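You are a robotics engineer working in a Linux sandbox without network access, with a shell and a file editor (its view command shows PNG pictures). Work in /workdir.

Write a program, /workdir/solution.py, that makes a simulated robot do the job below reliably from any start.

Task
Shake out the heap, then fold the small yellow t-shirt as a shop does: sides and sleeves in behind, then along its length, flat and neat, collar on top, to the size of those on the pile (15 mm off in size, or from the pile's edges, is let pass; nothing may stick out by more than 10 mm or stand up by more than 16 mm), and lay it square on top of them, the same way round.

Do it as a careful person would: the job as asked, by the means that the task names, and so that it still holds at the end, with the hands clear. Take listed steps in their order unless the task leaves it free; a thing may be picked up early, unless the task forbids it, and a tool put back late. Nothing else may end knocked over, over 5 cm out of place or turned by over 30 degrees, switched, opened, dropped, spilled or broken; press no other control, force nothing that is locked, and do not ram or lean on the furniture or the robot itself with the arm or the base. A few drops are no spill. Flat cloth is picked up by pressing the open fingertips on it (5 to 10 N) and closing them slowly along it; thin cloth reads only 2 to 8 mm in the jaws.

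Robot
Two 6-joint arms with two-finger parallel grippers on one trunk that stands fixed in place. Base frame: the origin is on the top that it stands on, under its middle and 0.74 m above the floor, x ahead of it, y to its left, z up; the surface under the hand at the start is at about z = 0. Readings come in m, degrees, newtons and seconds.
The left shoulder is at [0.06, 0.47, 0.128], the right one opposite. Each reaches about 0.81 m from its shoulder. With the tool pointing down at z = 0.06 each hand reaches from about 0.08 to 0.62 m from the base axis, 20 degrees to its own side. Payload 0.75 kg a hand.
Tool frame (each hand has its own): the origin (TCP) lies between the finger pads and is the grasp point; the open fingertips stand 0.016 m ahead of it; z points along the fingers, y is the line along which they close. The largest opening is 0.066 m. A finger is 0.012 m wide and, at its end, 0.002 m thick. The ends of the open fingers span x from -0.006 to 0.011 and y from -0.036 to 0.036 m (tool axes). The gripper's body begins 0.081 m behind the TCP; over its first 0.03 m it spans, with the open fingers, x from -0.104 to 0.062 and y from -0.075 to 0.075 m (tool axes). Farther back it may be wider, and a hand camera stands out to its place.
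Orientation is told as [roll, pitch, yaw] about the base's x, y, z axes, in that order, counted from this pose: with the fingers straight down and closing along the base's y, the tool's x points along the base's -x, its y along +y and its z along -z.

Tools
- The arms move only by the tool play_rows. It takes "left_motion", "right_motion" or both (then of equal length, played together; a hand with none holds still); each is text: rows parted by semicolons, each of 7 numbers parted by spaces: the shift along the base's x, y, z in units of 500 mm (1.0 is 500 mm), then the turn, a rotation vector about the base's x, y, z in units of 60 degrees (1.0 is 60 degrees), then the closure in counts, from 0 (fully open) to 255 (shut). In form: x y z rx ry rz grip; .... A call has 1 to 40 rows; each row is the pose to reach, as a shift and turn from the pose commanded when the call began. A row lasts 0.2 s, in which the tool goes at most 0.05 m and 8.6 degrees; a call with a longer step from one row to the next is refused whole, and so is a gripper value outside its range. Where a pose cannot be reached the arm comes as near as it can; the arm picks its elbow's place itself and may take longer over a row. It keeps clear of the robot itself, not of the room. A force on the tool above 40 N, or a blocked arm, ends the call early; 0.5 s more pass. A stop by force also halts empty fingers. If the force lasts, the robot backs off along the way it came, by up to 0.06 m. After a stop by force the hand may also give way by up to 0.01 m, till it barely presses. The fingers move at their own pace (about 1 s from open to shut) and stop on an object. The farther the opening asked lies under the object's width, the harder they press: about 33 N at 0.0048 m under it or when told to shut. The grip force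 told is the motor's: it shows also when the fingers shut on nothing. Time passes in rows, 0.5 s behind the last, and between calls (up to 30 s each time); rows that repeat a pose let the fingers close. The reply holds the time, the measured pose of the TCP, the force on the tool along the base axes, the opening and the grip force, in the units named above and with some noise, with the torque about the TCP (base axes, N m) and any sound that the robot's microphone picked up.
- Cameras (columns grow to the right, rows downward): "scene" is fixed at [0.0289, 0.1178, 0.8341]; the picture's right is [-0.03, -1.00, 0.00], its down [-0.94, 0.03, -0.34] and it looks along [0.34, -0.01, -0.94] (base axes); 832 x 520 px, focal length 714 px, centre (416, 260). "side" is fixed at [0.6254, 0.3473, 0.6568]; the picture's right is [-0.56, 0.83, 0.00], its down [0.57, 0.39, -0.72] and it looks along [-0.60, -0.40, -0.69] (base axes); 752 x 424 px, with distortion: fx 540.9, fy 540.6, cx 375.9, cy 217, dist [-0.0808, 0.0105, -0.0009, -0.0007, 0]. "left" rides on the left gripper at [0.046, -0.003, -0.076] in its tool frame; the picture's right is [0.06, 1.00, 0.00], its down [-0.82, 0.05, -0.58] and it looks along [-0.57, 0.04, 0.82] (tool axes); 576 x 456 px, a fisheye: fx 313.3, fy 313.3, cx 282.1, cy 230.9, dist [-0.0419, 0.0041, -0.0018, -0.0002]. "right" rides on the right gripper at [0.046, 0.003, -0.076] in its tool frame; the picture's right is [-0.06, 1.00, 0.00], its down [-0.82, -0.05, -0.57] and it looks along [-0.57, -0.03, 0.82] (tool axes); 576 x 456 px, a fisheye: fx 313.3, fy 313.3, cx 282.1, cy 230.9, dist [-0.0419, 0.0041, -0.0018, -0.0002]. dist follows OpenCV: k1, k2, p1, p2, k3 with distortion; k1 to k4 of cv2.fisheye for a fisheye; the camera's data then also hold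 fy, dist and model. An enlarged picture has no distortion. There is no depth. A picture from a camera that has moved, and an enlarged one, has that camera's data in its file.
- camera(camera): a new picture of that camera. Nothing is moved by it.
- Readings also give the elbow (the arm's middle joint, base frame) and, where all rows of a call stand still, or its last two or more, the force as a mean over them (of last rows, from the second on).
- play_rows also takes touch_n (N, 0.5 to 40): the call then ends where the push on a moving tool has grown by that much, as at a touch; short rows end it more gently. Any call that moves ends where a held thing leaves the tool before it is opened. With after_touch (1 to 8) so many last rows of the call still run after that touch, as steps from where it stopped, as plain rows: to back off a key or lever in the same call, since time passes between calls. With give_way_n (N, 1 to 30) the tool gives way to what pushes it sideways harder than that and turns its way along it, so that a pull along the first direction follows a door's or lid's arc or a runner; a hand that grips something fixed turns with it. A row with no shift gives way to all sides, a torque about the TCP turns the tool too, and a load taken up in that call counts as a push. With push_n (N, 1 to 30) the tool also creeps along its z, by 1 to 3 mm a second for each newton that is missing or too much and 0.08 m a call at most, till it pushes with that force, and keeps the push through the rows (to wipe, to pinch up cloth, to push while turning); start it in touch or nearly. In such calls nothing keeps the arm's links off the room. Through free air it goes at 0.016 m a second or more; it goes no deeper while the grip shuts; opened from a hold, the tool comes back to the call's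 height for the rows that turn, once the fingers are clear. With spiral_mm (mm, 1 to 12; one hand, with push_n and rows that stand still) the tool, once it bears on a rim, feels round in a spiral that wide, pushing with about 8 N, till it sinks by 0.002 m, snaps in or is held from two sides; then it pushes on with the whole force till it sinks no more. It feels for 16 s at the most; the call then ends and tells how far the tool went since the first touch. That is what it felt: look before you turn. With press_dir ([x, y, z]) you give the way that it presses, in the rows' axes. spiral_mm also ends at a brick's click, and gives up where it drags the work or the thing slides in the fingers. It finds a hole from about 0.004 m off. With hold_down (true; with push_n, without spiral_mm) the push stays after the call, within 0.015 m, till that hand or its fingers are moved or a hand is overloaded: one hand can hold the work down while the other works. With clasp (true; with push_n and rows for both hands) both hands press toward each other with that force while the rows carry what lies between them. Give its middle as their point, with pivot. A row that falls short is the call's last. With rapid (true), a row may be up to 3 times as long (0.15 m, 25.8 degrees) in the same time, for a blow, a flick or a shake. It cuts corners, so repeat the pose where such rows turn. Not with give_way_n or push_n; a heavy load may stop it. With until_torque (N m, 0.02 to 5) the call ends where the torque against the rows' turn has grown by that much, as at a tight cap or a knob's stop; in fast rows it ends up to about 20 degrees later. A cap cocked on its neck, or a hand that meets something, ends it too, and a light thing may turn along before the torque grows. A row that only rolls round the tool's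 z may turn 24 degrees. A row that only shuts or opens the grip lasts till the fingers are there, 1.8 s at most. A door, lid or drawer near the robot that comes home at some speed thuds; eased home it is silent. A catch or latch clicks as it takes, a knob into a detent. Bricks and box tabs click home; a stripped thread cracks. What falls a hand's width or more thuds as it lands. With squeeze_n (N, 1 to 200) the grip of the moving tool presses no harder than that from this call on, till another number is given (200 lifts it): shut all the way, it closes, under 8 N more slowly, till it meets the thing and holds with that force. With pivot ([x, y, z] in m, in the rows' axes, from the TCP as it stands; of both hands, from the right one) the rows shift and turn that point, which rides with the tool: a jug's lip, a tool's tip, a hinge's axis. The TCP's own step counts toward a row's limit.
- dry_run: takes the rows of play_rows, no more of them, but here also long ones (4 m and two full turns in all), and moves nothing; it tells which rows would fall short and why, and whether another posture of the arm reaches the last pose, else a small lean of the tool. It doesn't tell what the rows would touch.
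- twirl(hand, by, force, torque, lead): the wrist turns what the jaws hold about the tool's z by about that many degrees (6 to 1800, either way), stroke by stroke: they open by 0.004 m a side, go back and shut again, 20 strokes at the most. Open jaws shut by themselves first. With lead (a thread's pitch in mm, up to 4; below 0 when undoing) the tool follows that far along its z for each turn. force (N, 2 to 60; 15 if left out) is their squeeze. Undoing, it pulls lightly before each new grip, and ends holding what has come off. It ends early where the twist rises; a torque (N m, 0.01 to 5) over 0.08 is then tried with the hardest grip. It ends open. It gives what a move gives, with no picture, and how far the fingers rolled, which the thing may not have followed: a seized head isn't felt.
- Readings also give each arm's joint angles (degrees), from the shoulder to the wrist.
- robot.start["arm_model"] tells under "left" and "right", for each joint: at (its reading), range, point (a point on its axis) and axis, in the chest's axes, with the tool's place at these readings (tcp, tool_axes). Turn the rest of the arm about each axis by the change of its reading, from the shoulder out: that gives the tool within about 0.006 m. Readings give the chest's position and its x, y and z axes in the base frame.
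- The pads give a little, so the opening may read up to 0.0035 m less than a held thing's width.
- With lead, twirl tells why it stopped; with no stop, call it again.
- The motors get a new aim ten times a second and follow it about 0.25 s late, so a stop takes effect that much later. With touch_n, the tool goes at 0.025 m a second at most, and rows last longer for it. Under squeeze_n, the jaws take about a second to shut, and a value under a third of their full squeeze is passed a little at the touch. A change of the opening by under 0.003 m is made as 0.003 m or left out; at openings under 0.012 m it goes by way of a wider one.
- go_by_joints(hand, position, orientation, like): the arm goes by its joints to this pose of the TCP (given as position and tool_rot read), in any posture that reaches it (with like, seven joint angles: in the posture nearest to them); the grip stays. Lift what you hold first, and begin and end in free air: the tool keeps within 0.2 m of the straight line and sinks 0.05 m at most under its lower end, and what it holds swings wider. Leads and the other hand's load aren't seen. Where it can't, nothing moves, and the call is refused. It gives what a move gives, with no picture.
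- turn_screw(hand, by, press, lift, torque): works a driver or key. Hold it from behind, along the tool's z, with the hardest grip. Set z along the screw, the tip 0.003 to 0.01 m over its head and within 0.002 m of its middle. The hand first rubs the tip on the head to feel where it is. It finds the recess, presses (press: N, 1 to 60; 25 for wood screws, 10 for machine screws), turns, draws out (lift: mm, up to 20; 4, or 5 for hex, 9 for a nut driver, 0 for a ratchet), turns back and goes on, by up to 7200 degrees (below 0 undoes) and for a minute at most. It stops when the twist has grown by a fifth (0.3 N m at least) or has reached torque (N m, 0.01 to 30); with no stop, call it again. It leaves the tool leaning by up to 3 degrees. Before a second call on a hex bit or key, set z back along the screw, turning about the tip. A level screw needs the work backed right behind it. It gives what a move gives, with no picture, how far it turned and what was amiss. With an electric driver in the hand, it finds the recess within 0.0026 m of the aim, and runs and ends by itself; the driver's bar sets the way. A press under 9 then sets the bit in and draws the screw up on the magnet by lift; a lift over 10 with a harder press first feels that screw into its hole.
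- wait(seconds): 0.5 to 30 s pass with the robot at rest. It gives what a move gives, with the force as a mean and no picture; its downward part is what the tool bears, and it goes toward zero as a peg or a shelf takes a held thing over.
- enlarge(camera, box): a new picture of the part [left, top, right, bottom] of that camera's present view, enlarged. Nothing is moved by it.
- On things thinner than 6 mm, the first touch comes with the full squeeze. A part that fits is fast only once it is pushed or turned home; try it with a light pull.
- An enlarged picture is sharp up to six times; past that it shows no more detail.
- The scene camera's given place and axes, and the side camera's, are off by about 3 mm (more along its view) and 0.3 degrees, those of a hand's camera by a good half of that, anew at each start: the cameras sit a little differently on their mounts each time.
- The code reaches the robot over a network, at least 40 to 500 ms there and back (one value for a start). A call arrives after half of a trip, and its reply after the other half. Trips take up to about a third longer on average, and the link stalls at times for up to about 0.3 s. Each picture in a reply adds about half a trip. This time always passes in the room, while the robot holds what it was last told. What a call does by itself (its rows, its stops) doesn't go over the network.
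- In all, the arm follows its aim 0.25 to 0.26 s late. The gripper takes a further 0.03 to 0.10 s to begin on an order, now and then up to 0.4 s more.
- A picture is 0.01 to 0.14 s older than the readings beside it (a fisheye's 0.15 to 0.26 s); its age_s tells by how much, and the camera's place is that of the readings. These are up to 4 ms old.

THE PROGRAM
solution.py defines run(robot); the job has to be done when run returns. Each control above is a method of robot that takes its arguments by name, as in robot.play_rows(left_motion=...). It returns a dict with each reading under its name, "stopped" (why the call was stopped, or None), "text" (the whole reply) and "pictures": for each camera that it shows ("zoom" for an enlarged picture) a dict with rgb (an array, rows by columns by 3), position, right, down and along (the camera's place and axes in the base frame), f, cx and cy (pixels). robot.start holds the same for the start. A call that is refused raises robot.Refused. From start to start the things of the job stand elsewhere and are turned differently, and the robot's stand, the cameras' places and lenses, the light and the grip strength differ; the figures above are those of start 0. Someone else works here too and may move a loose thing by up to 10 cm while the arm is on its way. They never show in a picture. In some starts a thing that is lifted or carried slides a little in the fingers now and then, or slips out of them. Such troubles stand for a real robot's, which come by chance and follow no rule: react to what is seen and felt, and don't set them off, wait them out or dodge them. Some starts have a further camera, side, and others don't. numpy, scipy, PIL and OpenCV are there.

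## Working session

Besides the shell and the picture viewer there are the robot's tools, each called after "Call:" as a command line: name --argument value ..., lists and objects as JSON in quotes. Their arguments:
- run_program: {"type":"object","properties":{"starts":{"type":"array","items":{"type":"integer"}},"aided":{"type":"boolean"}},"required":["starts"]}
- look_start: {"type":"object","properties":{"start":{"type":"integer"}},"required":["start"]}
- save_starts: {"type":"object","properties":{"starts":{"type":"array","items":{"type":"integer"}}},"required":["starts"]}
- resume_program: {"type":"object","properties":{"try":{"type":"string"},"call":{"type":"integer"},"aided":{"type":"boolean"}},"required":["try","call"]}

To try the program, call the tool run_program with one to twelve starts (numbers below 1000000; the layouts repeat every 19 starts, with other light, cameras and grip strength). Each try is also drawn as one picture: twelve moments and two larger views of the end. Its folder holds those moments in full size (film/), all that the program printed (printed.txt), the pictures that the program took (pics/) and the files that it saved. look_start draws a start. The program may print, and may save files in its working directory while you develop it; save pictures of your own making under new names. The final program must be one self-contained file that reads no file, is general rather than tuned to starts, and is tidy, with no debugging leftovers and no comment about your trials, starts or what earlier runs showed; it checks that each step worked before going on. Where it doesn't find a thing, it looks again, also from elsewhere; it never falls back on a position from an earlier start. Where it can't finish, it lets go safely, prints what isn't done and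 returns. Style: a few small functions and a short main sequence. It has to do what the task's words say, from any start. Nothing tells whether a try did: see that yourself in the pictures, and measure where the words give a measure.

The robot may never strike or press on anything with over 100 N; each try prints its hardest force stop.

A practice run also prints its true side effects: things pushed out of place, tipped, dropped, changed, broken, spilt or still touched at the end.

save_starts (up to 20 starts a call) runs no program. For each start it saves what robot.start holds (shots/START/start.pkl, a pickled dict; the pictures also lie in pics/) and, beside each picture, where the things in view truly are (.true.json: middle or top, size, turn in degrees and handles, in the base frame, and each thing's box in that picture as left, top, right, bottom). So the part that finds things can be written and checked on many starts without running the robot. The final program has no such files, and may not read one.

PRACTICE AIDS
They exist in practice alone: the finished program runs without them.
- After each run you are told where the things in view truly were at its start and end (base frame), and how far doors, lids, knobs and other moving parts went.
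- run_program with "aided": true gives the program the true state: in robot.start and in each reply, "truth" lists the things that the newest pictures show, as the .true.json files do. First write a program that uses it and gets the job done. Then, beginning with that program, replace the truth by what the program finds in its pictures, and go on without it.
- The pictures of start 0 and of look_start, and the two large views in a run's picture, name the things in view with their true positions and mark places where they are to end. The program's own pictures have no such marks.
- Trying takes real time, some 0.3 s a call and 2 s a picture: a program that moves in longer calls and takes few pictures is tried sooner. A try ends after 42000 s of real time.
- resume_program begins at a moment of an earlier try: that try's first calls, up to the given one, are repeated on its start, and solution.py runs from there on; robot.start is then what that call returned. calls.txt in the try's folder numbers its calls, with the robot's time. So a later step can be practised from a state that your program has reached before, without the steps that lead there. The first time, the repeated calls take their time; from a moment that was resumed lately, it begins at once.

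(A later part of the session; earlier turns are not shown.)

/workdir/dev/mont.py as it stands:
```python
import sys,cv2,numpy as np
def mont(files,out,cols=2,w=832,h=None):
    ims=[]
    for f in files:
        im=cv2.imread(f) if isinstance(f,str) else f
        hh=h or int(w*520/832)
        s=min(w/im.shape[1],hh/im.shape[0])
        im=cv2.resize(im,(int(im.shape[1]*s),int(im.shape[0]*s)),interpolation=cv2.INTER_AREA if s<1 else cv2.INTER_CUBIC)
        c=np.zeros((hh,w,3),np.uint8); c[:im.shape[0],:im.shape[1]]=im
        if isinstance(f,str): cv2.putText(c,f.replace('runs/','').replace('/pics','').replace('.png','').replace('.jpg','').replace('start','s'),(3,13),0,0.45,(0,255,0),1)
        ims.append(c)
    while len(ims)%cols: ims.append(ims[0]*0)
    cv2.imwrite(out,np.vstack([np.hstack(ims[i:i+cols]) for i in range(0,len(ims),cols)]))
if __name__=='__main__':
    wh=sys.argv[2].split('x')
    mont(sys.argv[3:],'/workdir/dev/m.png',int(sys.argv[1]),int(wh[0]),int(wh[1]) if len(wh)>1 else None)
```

Call:
run_program --starts '[1900,1983,2003,2043,2064,2106,2127,1941,1961,460,521,582]' --aided true

```text
start 1900: the program ran to its end; ended at 250 s after 117 calls; force stops 0; side effects: none; picture: runs/017_start1900/film.png
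truly, at the start (base frame, m): small yellow t-shirt middle [0.334, 0.095, 0.023], its own corners (two of the hem, then the upper outer ends) [[0.269, 0.031, 0.002], [0.36, 0.019, 0.014], [0.426, 0.051, 0.01], [0.25, 0.163, 0.001]], the middle of its top edge [0.441, 0.124, 0.013], 24% lying open; lens fluid bottle middle [0.345, -0.217, 0.037], turned -90.0 degrees; white dropper nozzle middle [0.275, -0.217, 0.014], turned 90.0 degrees; blue dropper cap middle [0.21, -0.217, 0.01], turned 90.0 degrees; folded green t-shirt middle [0.339, 0.412, 0.03], turned -125.0 degrees; folded orange t-shirt middle [0.34, 0.416, 0.01], turned -128.0 degrees; green tray middle [0.515, -0.31, 0.011], turned -90.0 degrees; red cloth middle [0.301, -0.399, 0.017], its own corners [[0.217, -0.335, 0.01], [0.269, -0.381, 0.001], [0.283, -0.527, 0.001], [0.403, -0.385, 0.001]], 29% lying open
truly, at the end (base frame, m): small yellow t-shirt middle [0.327, 0.407, 0.053], its own corners (two of the hem, then the upper outer ends) [[0.385, 0.33, 0.045], [0.423, 0.417, 0.055], [0.388, 0.399, 0.046], [0.343, 0.401, 0.053]], the middle of its top edge [0.394, 0.336, 0.044], 29% lying open; blue dropper cap middle [0.21, -0.217, 0.01], turned 90.0 degrees; white dropper nozzle middle [0.275, -0.217, 0.014], turned 90.0 degrees; red cloth middle [0.301, -0.399, 0.017], its own corners [[0.217, -0.335, 0.01], [0.269, -0.381, 0.001], [0.283, -0.527, 0.001], [0.403, -0.385, 0.001]], 29% lying open; lens fluid bottle middle [0.345, -0.217, 0.037], turned -90.0 degrees; folded green t-shirt middle [0.333, 0.402, 0.03], turned -122.0 degrees; folded orange t-shirt middle [0.334, 0.407, 0.01], turned -125.0 degrees; green tray middle [0.515, -0.31, 0.011], turned -90.0 degrees

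start 1983: the program ran to its end; ended at 234 s after 109 calls; force stops 0; side effects: none; picture: runs/017_start1983/film.png
truly, at the start (base frame, m): small yellow t-shirt middle [0.337, 0.096, 0.023], its own corners (two of the hem, then the upper outer ends) [[0.302, 0.012, 0.002], [0.391, 0.035, 0.015], [0.441, 0.091, 0.01], [0.234, 0.125, 0.001]], the middle of its top edge [0.426, 0.164, 0.013], 24% lying open; lens fluid bottle middle [0.345, -0.217, 0.037], turned -90.0 degrees; white dropper nozzle middle [0.275, -0.217, 0.014], turned 90.0 degrees; blue dropper cap middle [0.21, -0.217, 0.01], turned 90.0 degrees; folded green t-shirt middle [0.415, 0.385, 0.03], turned -104.0 degrees; folded orange t-shirt middle [0.42, 0.389, 0.01], turned -106.0 degrees; green tray middle [0.515, -0.31, 0.011], turned -90.0 degrees
truly, at the end (base frame, m): small yellow t-shirt middle [0.384, 0.367, 0.055], its own corners (two of the hem, then the upper outer ends) [[0.462, 0.408, 0.042], [0.458, 0.293, 0.044], [0.423, 0.365, 0.046], [0.44, 0.373, 0.046]], the middle of its top edge [0.481, 0.329, 0.042], 29% lying open; blue dropper cap middle [0.21, -0.217, 0.01], turned 90.0 degrees; white dropper nozzle middle [0.275, -0.217, 0.014], turned 90.0 degrees; lens fluid bottle middle [0.345, -0.217, 0.037], turned -90.0 degrees; red cloth middle [0.301, -0.399, 0.017], its own corners [[0.217, -0.335, 0.01], [0.269, -0.381, 0.001], [0.283, -0.527, 0.001], [0.404, -0.385, 0.001]], 29% lying open; folded green t-shirt middle [0.401, 0.366, 0.03], turned -102.0 degrees; green tray middle [0.515, -0.31, 0.011], turned -90.0 degrees; folded orange t-shirt middle [0.404, 0.368, 0.01], turned -104.0 degrees

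start 2003: the program ran to its end; ended at 232 s after 116 calls; force stops 0; side effects: none; picture: runs/017_start2003/film.png
truly, at the start (base frame, m): small yellow t-shirt middle [0.33, 0.115, 0.025], its own corners (two of the hem, then the upper outer ends) [[0.347, 0.089, 0.001], [0.426, 0.074, 0.002], [0.382, 0.052, 0.005], [0.283, 0.154, 0.008]], the middle of its top edge [0.352, 0.009, 0.002], 25% lying open; folded green t-shirt middle [0.417, 0.479, 0.03], turned -89.0 degrees; folded orange t-shirt middle [0.423, 0.485, 0.01], turned -92.0 degrees; lens fluid bottle middle [0.345, -0.217, 0.037], turned -90.0 degrees; white dropper nozzle middle [0.275, -0.217, 0.014], turned 90.0 degrees; blue dropper cap middle [0.21, -0.217, 0.01], turned 90.0 degrees; red cloth middle [0.301, -0.399, 0.017], its own corners [[0.217, -0.335, 0.01], [0.269, -0.381, 0.001], [0.283, -0.527, 0.001], [0.403, -0.385, 0.001]], 29% lying open; green tray middle [0.515, -0.31, 0.011], turned -90.0 degrees
truly, at the end (base frame, m): small yellow t-shirt middle [0.388, 0.441, 0.054], its own corners (two of the hem, then the upper outer ends) [[0.455, 0.452, 0.042], [0.383, 0.352, 0.005], [0.443, 0.435, 0.044], [0.422, 0.418, 0.061]], the middle of its top edge [0.502, 0.44, 0.042], 31% lying open; blue dropper cap middle [0.21, -0.217, 0.01], turned 90.0 degrees; white dropper nozzle middle [0.275, -0.217, 0.014], turned 90.0 degrees; lens fluid bottle middle [0.345, -0.217, 0.037], turned -90.0 degrees; red cloth middle [0.301, -0.399, 0.017], its own corners [[0.217, -0.335, 0.01], [0.269, -0.381, 0.001], [0.283, -0.527, 0.001], [0.403, -0.385, 0.001]], 29% lying open; green tray middle [0.515, -0.31, 0.011], turned -90.0 degrees; nylon glide ring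 middle [0.12, -0.645, 0.006], turned 90.0 degrees; folded green t-shirt middle [0.408, 0.453, 0.03], turned -92.0 degrees

start 2043: the program ran to its end; ended at 254 s after 109 calls; force stops 0; side effects: none; picture: runs/017_start2043/film.png
truly, at the start (base frame, m): small yellow t-shirt middle [0.345, 0.106, 0.023], its own corners (two of the hem, then the upper outer ends) [[0.421, 0.056, 0.002], [0.414, 0.148, 0.015], [0.369, 0.206, 0.01], [0.296, 0.01, 0.001]], the middle of its top edge [0.294, 0.205, 0.013], 24% lying open; lens fluid bottle middle [0.345, -0.217, 0.037], turned -90.0 degrees; white dropper nozzle middle [0.275, -0.217, 0.014], turned 90.0 degrees; blue dropper cap middle [0.21, -0.217, 0.01], turned 90.0 degrees; folded green t-shirt middle [0.396, 0.43, 0.03], turned -60.0 degrees; folded orange t-shirt middle [0.397, 0.437, 0.01], turned -62.0 degrees; green tray middle [0.515, -0.31, 0.011], turned -90.0 degrees; red cloth middle [0.301, -0.399, 0.017], its own corners [[0.217, -0.335, 0.01], [0.269, -0.381, 0.001], [0.283, -0.527, 0.001], [0.404, -0.385, 0.001]], 29% lying open
truly, at the end (base frame, m): small yellow t-shirt middle [0.386, 0.411, 0.052], its own corners (two of the hem, then the upper outer ends) [[0.431, 0.499, 0.045], [0.491, 0.395, 0.044], [0.421, 0.447, 0.045], [0.449, 0.411, 0.057]], the middle of its top edge [0.472, 0.458, 0.042], 30% lying open; blue dropper cap middle [0.21, -0.217, 0.01], turned 90.0 degrees; white dropper nozzle middle [0.275, -0.217, 0.014], turned 90.0 degrees; red cloth middle [0.301, -0.399, 0.017], its own corners [[0.217, -0.335, 0.01], [0.269, -0.381, 0.001], [0.283, -0.527, 0.001], [0.404, -0.385, 0.001]], 29% lying open; lens fluid bottle middle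 [0.345, -0.217, 0.037], turned -90.0 degrees; green tray middle [0.515, -0.31, 0.011], turned -90.0 degrees; folded green t-shirt middle [0.392, 0.415, 0.03], turned -64.0 degrees; folded orange t-shirt middle [0.394, 0.424, 0.01], turned -67.0 degrees

start 2064: the program ran to its end; ended at 247 s after 119 calls; force stops 0; side effects: none; picture: runs/017_start2064/film.png
truly, at the start (base frame, m): small yellow t-shirt middle [0.329, 0.098, 0.023], its own corners (two of the hem, then the upper outer ends) [[0.239, 0.079, 0.002], [0.31, 0.019, 0.014], [0.383, 0.01, 0.01], [0.294, 0.199, 0.001]], the middle of its top edge [0.435, 0.064, 0.013], 24% lying open; lens fluid bottle middle [0.345, -0.217, 0.037], turned -90.0 degrees; white dropper nozzle middle [0.275, -0.217, 0.014], turned 90.0 degrees; blue dropper cap middle [0.21, -0.217, 0.01], turned 90.0 degrees; folded green t-shirt middle [0.322, 0.454, 0.03], turned -95.0 degrees; green tray middle [0.515, -0.31, 0.011], turned -90.0 degrees; folded orange t-shirt middle [0.327, 0.458, 0.01], turned -97.0 degrees; red cloth middle [0.301, -0.399, 0.017], its own corners [[0.217, -0.335, 0.01], [0.269, -0.381, 0.001], [0.283, -0.527, 0.001], [0.404, -0.385, 0.001]], 29% lying open
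truly, at the end (base frame, m): small yellow t-shirt middle [0.306, 0.434, 0.048], its own corners (two of the hem, then the upper outer ends) [[0.346, 0.499, 0.002], [0.359, 0.429, 0.045], [0.362, 0.448, 0.042], [0.368, 0.473, 0.042]], the middle of its top edge [0.413, 0.423, 0.045], 31% lying open; blue dropper cap middle [0.21, -0.217, 0.01], turned 90.0 degrees; white dropper nozzle middle [0.275, -0.217, 0.014], turned 90.0 degrees; red cloth middle [0.301, -0.399, 0.017], its own corners [[0.217, -0.335, 0.01], [0.269, -0.381, 0.001], [0.283, -0.527, 0.001], [0.404, -0.385, 0.001]], 29% lying open; lens fluid bottle middle [0.345, -0.217, 0.037], turned -90.0 degrees; folded green t-shirt middle [0.329, 0.405, 0.03], turned -97.0 degrees; folded orange t-shirt middle [0.334, 0.411, 0.01], turned -100.0 degrees; green tray middle [0.515, -0.31, 0.011], turned -90.0 degrees

start 2106: the program ran to its end; ended at 229 s after 109 calls; force stops 0; side effects: none; picture: runs/017_start2106/film.png
truly, at the start (base frame, m): small yellow t-shirt middle [0.346, 0.108, 0.025], its own corners (two of the hem, then the upper outer ends) [[0.316, 0.096, 0.001], [0.286, 0.022, 0.002], [0.274, 0.07, 0.005], [0.394, 0.145, 0.008]], the middle of its top edge [0.237, 0.109, 0.002], 25% lying open; lens fluid bottle middle [0.345, -0.217, 0.037], turned -90.0 degrees; white dropper nozzle middle [0.275, -0.217, 0.014], turned 90.0 degrees; blue dropper cap middle [0.21, -0.217, 0.01], turned 90.0 degrees; green tray middle [0.515, -0.31, 0.011], turned -90.0 degrees; folded green t-shirt middle [0.434, 0.465, 0.03], turned -114.0 degrees; red cloth middle [0.301, -0.399, 0.017], its own corners [[0.217, -0.335, 0.01], [0.269, -0.381, 0.001], [0.283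, -0.527, 0.001], [0.403, -0.385, 0.001]], 29% lying open; folded orange t-shirt middle [0.437, 0.467, 0.01], turned -117.0 degrees
truly, at the end (base frame, m): small yellow t-shirt middle [0.42, 0.453, 0.052], its own corners (two of the hem, then the upper outer ends) [[0.538, 0.504, 0.043], [0.495, 0.382, 0.047], [0.456, 0.41, 0.052], [0.487, 0.469, 0.053]], the middle of its top edge [0.503, 0.406, 0.044], 31% lying open; blue dropper cap middle [0.21, -0.217, 0.01], turned 90.0 degrees; white dropper nozzle middle [0.275, -0.217, 0.014], turned 90.0 degrees; red cloth middle [0.301, -0.399, 0.017], its own corners [[0.217, -0.335, 0.01], [0.269, -0.381, 0.001], [0.283, -0.527, 0.001], [0.403, -0.385, 0.001]], 29% lying open; lens fluid bottle middle [0.345, -0.217, 0.037], turned -90.0 degrees; green tray middle [0.515, -0.31, 0.011], turned -90.0 degrees; folded green t-shirt middle [0.425, 0.451, 0.03], turned -112.0 degrees

start 2127: the program ran to its end; ended at 262 s after 117 calls; force stops 0; side effects: none; picture: runs/017_start2127/film.png
truly, at the start (base frame, m): small yellow t-shirt middle [0.342, 0.097, 0.025], its own corners (two of the hem, then the upper outer ends) [[0.32, 0.119, 0.001], [0.24, 0.121, 0.002], [0.28, 0.15, 0.005], [0.394, 0.065, 0.008]], the middle of its top edge [0.303, 0.197, 0.002], 25% lying open; lens fluid bottle middle [0.345, -0.217, 0.037], turned -90.0 degrees; folded green t-shirt middle [0.339, 0.39, 0.03], turned -105.0 degrees; white dropper nozzle middle [0.275, -0.217, 0.014], turned 90.0 degrees; folded orange t-shirt middle [0.343, 0.393, 0.01], turned -107.0 degrees; blue dropper cap middle [0.21, -0.217, 0.01], turned 90.0 degrees; green tray middle [0.515, -0.31, 0.011], turned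 -90.0 degrees; red cloth middle [0.301, -0.399, 0.017], its own corners [[0.217, -0.335, 0.01], [0.269, -0.381, 0.001], [0.283, -0.527, 0.001], [0.404, -0.385, 0.001]], 29% lying open
truly, at the end (base frame, m): small yellow t-shirt middle [0.313, 0.385, 0.052], its own corners (two of the hem, then the upper outer ends) [[0.366, 0.457, 0.001], [0.372, 0.345, 0.048], [0.369, 0.354, 0.045], [0.351, 0.377, 0.054]], the middle of its top edge [0.414, 0.365, 0.042], 31% lying open; blue dropper cap middle [0.21, -0.217, 0.01], turned 90.0 degrees; white dropper nozzle middle [0.275, -0.217, 0.014], turned 90.0 degrees; lens fluid bottle middle [0.345, -0.217, 0.037], turned -90.0 degrees; red cloth middle [0.301, -0.399, 0.017], its own corners [[0.217, -0.335, 0.01], [0.269, -0.381, 0.001], [0.283, -0.527, 0.001], [0.404, -0.385, 0.001]], 29% lying open; folded green t-shirt middle [0.335, 0.358, 0.03], turned -103.0 degrees; folded orange t-shirt middle [0.339, 0.362, 0.01], turned -106.0 degrees; green tray middle [0.515, -0.31, 0.011], turned -90.0 degrees

start 1941: the program ran to its end; ended at 244 s after 121 calls; force stops 0; side effects: none; picture: runs/017_start1941/film.png
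truly, at the start (base frame, m): small yellow t-shirt middle [0.335, 0.115, 0.023], its own corners (two of the hem, then the upper outer ends) [[0.392, 0.186, 0.002], [0.3, 0.188, 0.015], [0.238, 0.148, 0.01], [0.426, 0.058, 0.001]], the middle of its top edge [0.231, 0.073, 0.013], 24% lying open; lens fluid bottle middle [0.345, -0.217, 0.037], turned -90.0 degrees; white dropper nozzle middle [0.275, -0.217, 0.014], turned 90.0 degrees; blue dropper cap middle [0.21, -0.217, 0.01], turned 90.0 degrees; folded green t-shirt middle [0.324, 0.409, 0.03], turned -105.0 degrees; folded orange t-shirt middle [0.328, 0.412, 0.01], turned -108.0 degrees; green tray middle [0.515, -0.31, 0.011], turned -90.0 degrees; red cloth middle [0.301, -0.399, 0.017], its own corners [[0.217, -0.335, 0.01], [0.269, -0.381, 0.001], [0.283, -0.527, 0.001], [0.404, -0.385, 0.001]], 29% lying open
truly, at the end (base frame, m): small yellow t-shirt middle [0.311, 0.38, 0.053], its own corners (two of the hem, then the upper outer ends) [[0.399, 0.43, 0.049], [0.412, 0.334, 0.051], [0.356, 0.344, 0.063], [0.364, 0.421, 0.046]], the middle of its top edge [0.399, 0.332, 0.06], 30% lying open; blue dropper cap middle [0.21, -0.217, 0.01], turned 90.0 degrees; white dropper nozzle middle [0.275, -0.217, 0.014], turned 90.0 degrees; red cloth middle [0.301, -0.399, 0.017], its own corners [[0.217, -0.335, 0.01], [0.269, -0.381, 0.001], [0.283, -0.527, 0.001], [0.404, -0.385, 0.001]], 29% lying open; lens fluid bottle middle [0.345, -0.217, 0.037], turned -90.0 degrees; folded green t-shirt middle [0.32, 0.375, 0.03], turned -102.0 degrees; green tray middle [0.515, -0.31, 0.011], turned -90.0 degrees; nylon glide ring middle [0.12, -0.645, 0.006], turned 90.0 degrees

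start 1961: the program ran to its end; ended at 189 s after 91 calls; force stops 0; side effects: prop pile was pushed out of place; prop tee is still touched; picture: runs/017_start1961/film.png
truly, at the start (base frame, m): small yellow t-shirt middle [0.331, 0.096, 0.023], its own corners (two of the hem, then the upper outer ends) [[0.251, 0.052, 0.002], [0.336, 0.016, 0.015], [0.409, 0.028, 0.01], [0.268, 0.183, 0.001]], the middle of its top edge [0.443, 0.095, 0.013], 24% lying open; lens fluid bottle middle [0.345, -0.217, 0.037], turned -90.0 degrees; white dropper nozzle middle [0.275, -0.217, 0.014], turned 90.0 degrees; blue dropper cap middle [0.21, -0.217, 0.01], turned 90.0 degrees; folded green t-shirt middle [0.398, 0.423, 0.03], turned -64.0 degrees; folded orange t-shirt middle [0.399, 0.433, 0.01], turned -67.0 degrees; green tray middle [0.515, -0.31, 0.011], turned -90.0 degrees; red cloth middle [0.301, -0.399, 0.017], its own corners [[0.217, -0.335, 0.01], [0.269, -0.381, 0.001], [0.283, -0.527, 0.001], [0.403, -0.385, 0.001]], 29% lying open
truly, at the end (base frame, m): small yellow t-shirt middle [0.323, 0.01, 0.009], its own corners (two of the hem, then the upper outer ends) [[0.138, 0.03, 0.002], [0.139, -0.017, 0.001], [0.417, 0.019, 0.001], [0.436, 0.072, 0.002]], the middle of its top edge [0.482, -0.023, 0.002], 49% lying open; folded green t-shirt middle [0.311, 0.22, 0.03], turned -88.0 degrees; folded orange t-shirt middle [0.317, 0.225, 0.01], turned -90.0 degrees; lens fluid bottle middle [0.345, -0.217, 0.037], turned -90.0 degrees; white dropper nozzle middle [0.275, -0.217, 0.014], turned 90.0 degrees; blue dropper cap middle [0.21, -0.217, 0.01], turned 90.0 degrees; green tray middle [0.515, -0.31, 0.011], turned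 -90.0 degrees; red cloth middle [0.301, -0.399, 0.017], its own corners [[0.217, -0.335, 0.01], [0.269, -0.381, 0.001], [0.283, -0.527, 0.001], [0.403, -0.385, 0.001]], 29% lying open

start 460: the program ran to its end; ended at 176 s after 77 calls; force stops 0; side effects: none; picture: runs/017_start460/film.png
truly, at the start (base frame, m): small yellow t-shirt middle [0.331, 0.096, 0.023], its own corners (two of the hem, then the upper outer ends) [[0.251, 0.052, 0.002], [0.336, 0.016, 0.015], [0.409, 0.028, 0.01], [0.268, 0.183, 0.001]], the middle of its top edge [0.443, 0.095, 0.013], 24% lying open; lens fluid bottle middle [0.345, -0.217, 0.037], turned -90.0 degrees; folded green t-shirt middle [0.398, 0.424, 0.03], turned -64.0 degrees; white dropper nozzle middle [0.275, -0.217, 0.014], turned 90.0 degrees; folded orange t-shirt middle [0.399, 0.433, 0.01], turned -67.0 degrees; blue dropper cap middle [0.21, -0.217, 0.01], turned 90.0 degrees; green tray middle [0.515, -0.31, 0.011], turned -90.0 degrees; red cloth middle [0.301, -0.399, 0.017], its own corners [[0.217, -0.335, 0.01], [0.269, -0.381, 0.001], [0.283, -0.527, 0.001], [0.404, -0.385, 0.001]], 29% lying open
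truly, at the end (base frame, m): small yellow t-shirt middle [0.476, 0.058, 0.007], its own corners (two of the hem, then the upper outer ends) [[0.531, 0.228, 0.018], [0.343, 0.183, 0.007], [0.358, -0.1, 0.01], [0.369, 0.068, 0.013]], the middle of its top edge [0.525, -0.112, 0.011], 56% lying open; blue dropper cap middle [0.21, -0.217, 0.01], turned 90.0 degrees; folded green t-shirt middle [0.398, 0.424, 0.03], turned -64.0 degrees; white dropper nozzle middle [0.275, -0.217, 0.014], turned 90.0 degrees; folded orange t-shirt middle [0.399, 0.433, 0.01], turned -67.0 degrees; red cloth middle [0.301, -0.399, 0.017], its own corners [[0.217, -0.335, 0.01], [0.269, -0.381, 0.001], [0.283, -0.527, 0.001], [0.404, -0.385, 0.001]], 29% lying open; lens fluid bottle middle [0.345, -0.217, 0.037], turned -90.0 degrees; green tray middle [0.515, -0.31, 0.011], turned -90.0 degrees

start 521: the program ran to its end; ended at 225 s after 116 calls; force stops 0; side effects: none; picture: runs/017_start521/film.png
truly, at the start (base frame, m): small yellow t-shirt middle [0.329, 0.115, 0.025], its own corners (two of the hem, then the upper outer ends) [[0.347, 0.089, 0.001], [0.426, 0.074, 0.002], [0.382, 0.052, 0.005], [0.283, 0.154, 0.008]], the middle of its top edge [0.352, 0.009, 0.002], 25% lying open; lens fluid bottle middle [0.345, -0.217, 0.037], turned -90.0 degrees; white dropper nozzle middle [0.275, -0.217, 0.014], turned 90.0 degrees; blue dropper cap middle [0.21, -0.217, 0.01], turned 90.0 degrees; folded green t-shirt middle [0.417, 0.48, 0.03], turned -89.0 degrees; folded orange t-shirt middle [0.423, 0.485, 0.01], turned -92.0 degrees; green tray middle [0.515, -0.31, 0.011], turned -90.0 degrees; red cloth middle [0.301, -0.399, 0.017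], its own corners [[0.217, -0.335, 0.01], [0.269, -0.381, 0.001], [0.283, -0.527, 0.001], [0.404, -0.385, 0.001]], 29% lying open
truly, at the end (base frame, m): small yellow t-shirt middle [0.395, 0.453, 0.055], its own corners (two of the hem, then the upper outer ends) [[0.452, 0.478, 0.043], [0.437, 0.389, 0.045], [0.448, 0.444, 0.042], [0.442, 0.479, 0.047]], the middle of its top edge [0.505, 0.443, 0.041], 33% lying open; blue dropper cap middle [0.21, -0.217, 0.01], turned 90.0 degrees; white dropper nozzle middle [0.275, -0.217, 0.014], turned 90.0 degrees; lens fluid bottle middle [0.345, -0.217, 0.037], turned -90.0 degrees; red cloth middle [0.301, -0.399, 0.017], its own corners [[0.217, -0.335, 0.01], [0.269, -0.381, 0.001], [0.283, -0.527, 0.001], [0.404, -0.385, 0.001]], 29% lying open; green tray middle [0.515, -0.31, 0.011], turned -90.0 degrees; nylon glide ring middle [0.12, -0.645, 0.006], turned 90.0 degrees; folded green t-shirt middle [0.406, 0.463, 0.03], turned -96.0 degrees; folded orange t-shirt middle [0.411, 0.467, 0.01], turned -98.0 degrees

start 582: the program ran to its end; ended at 179 s after 76 calls; force stops 0; side effects: none; picture: runs/017_start582/film.png
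truly, at the start (base frame, m): small yellow t-shirt middle [0.329, 0.098, 0.023], its own corners (two of the hem, then the upper outer ends) [[0.239, 0.079, 0.002], [0.31, 0.019, 0.014], [0.383, 0.01, 0.01], [0.294, 0.199, 0.001]], the middle of its top edge [0.435, 0.064, 0.013], 24% lying open; lens fluid bottle middle [0.345, -0.217, 0.037], turned -90.0 degrees; white dropper nozzle middle [0.275, -0.217, 0.014], turned 90.0 degrees; blue dropper cap middle [0.21, -0.217, 0.01], turned 90.0 degrees; folded green t-shirt middle [0.322, 0.454, 0.03], turned -95.0 degrees; folded orange t-shirt middle [0.327, 0.458, 0.01], turned -97.0 degrees; green tray middle [0.515, -0.31, 0.011], turned -90.0 degrees; red cloth middle [0.301, -0.399, 0.017], its own corners [[0.217, -0.335, 0.01], [0.269, -0.381, 0.001], [0.283, -0.527, 0.001], [0.404, -0.385, 0.001]], 29% lying open
truly, at the end (base frame, m): small yellow t-shirt middle [0.487, 0.034, 0.01], its own corners (two of the hem, then the upper outer ends) [[0.545, 0.226, 0.013], [0.33, 0.1, 0.008], [0.522, -0.118, 0.001], [0.363, 0.066, 0.011]], the middle of its top edge [0.527, -0.11, 0.027], 44% lying open; folded green t-shirt middle [0.322, 0.454, 0.03], turned -95.0 degrees; folded orange t-shirt middle [0.327, 0.458, 0.01], turned -97.0 degrees; blue dropper cap middle [0.21, -0.217, 0.01], turned 90.0 degrees; white dropper nozzle middle [0.275, -0.217, 0.014], turned 90.0 degrees; red cloth middle [0.301, -0.399, 0.017], its own corners [[0.217, -0.335, 0.01], [0.269, -0.381, 0.001], [0.283, -0.527, 0.001], [0.404, -0.385, 0.001]], 29% lying open; lens fluid bottle middle [0.345, -0.217, 0.037], turned -90.0 degrees; green tray middle [0.515, -0.31, 0.011], turned -90.0 degrees; nylon glide ring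 middle [0.12, -0.645, 0.006], turned 90.0 degrees
```

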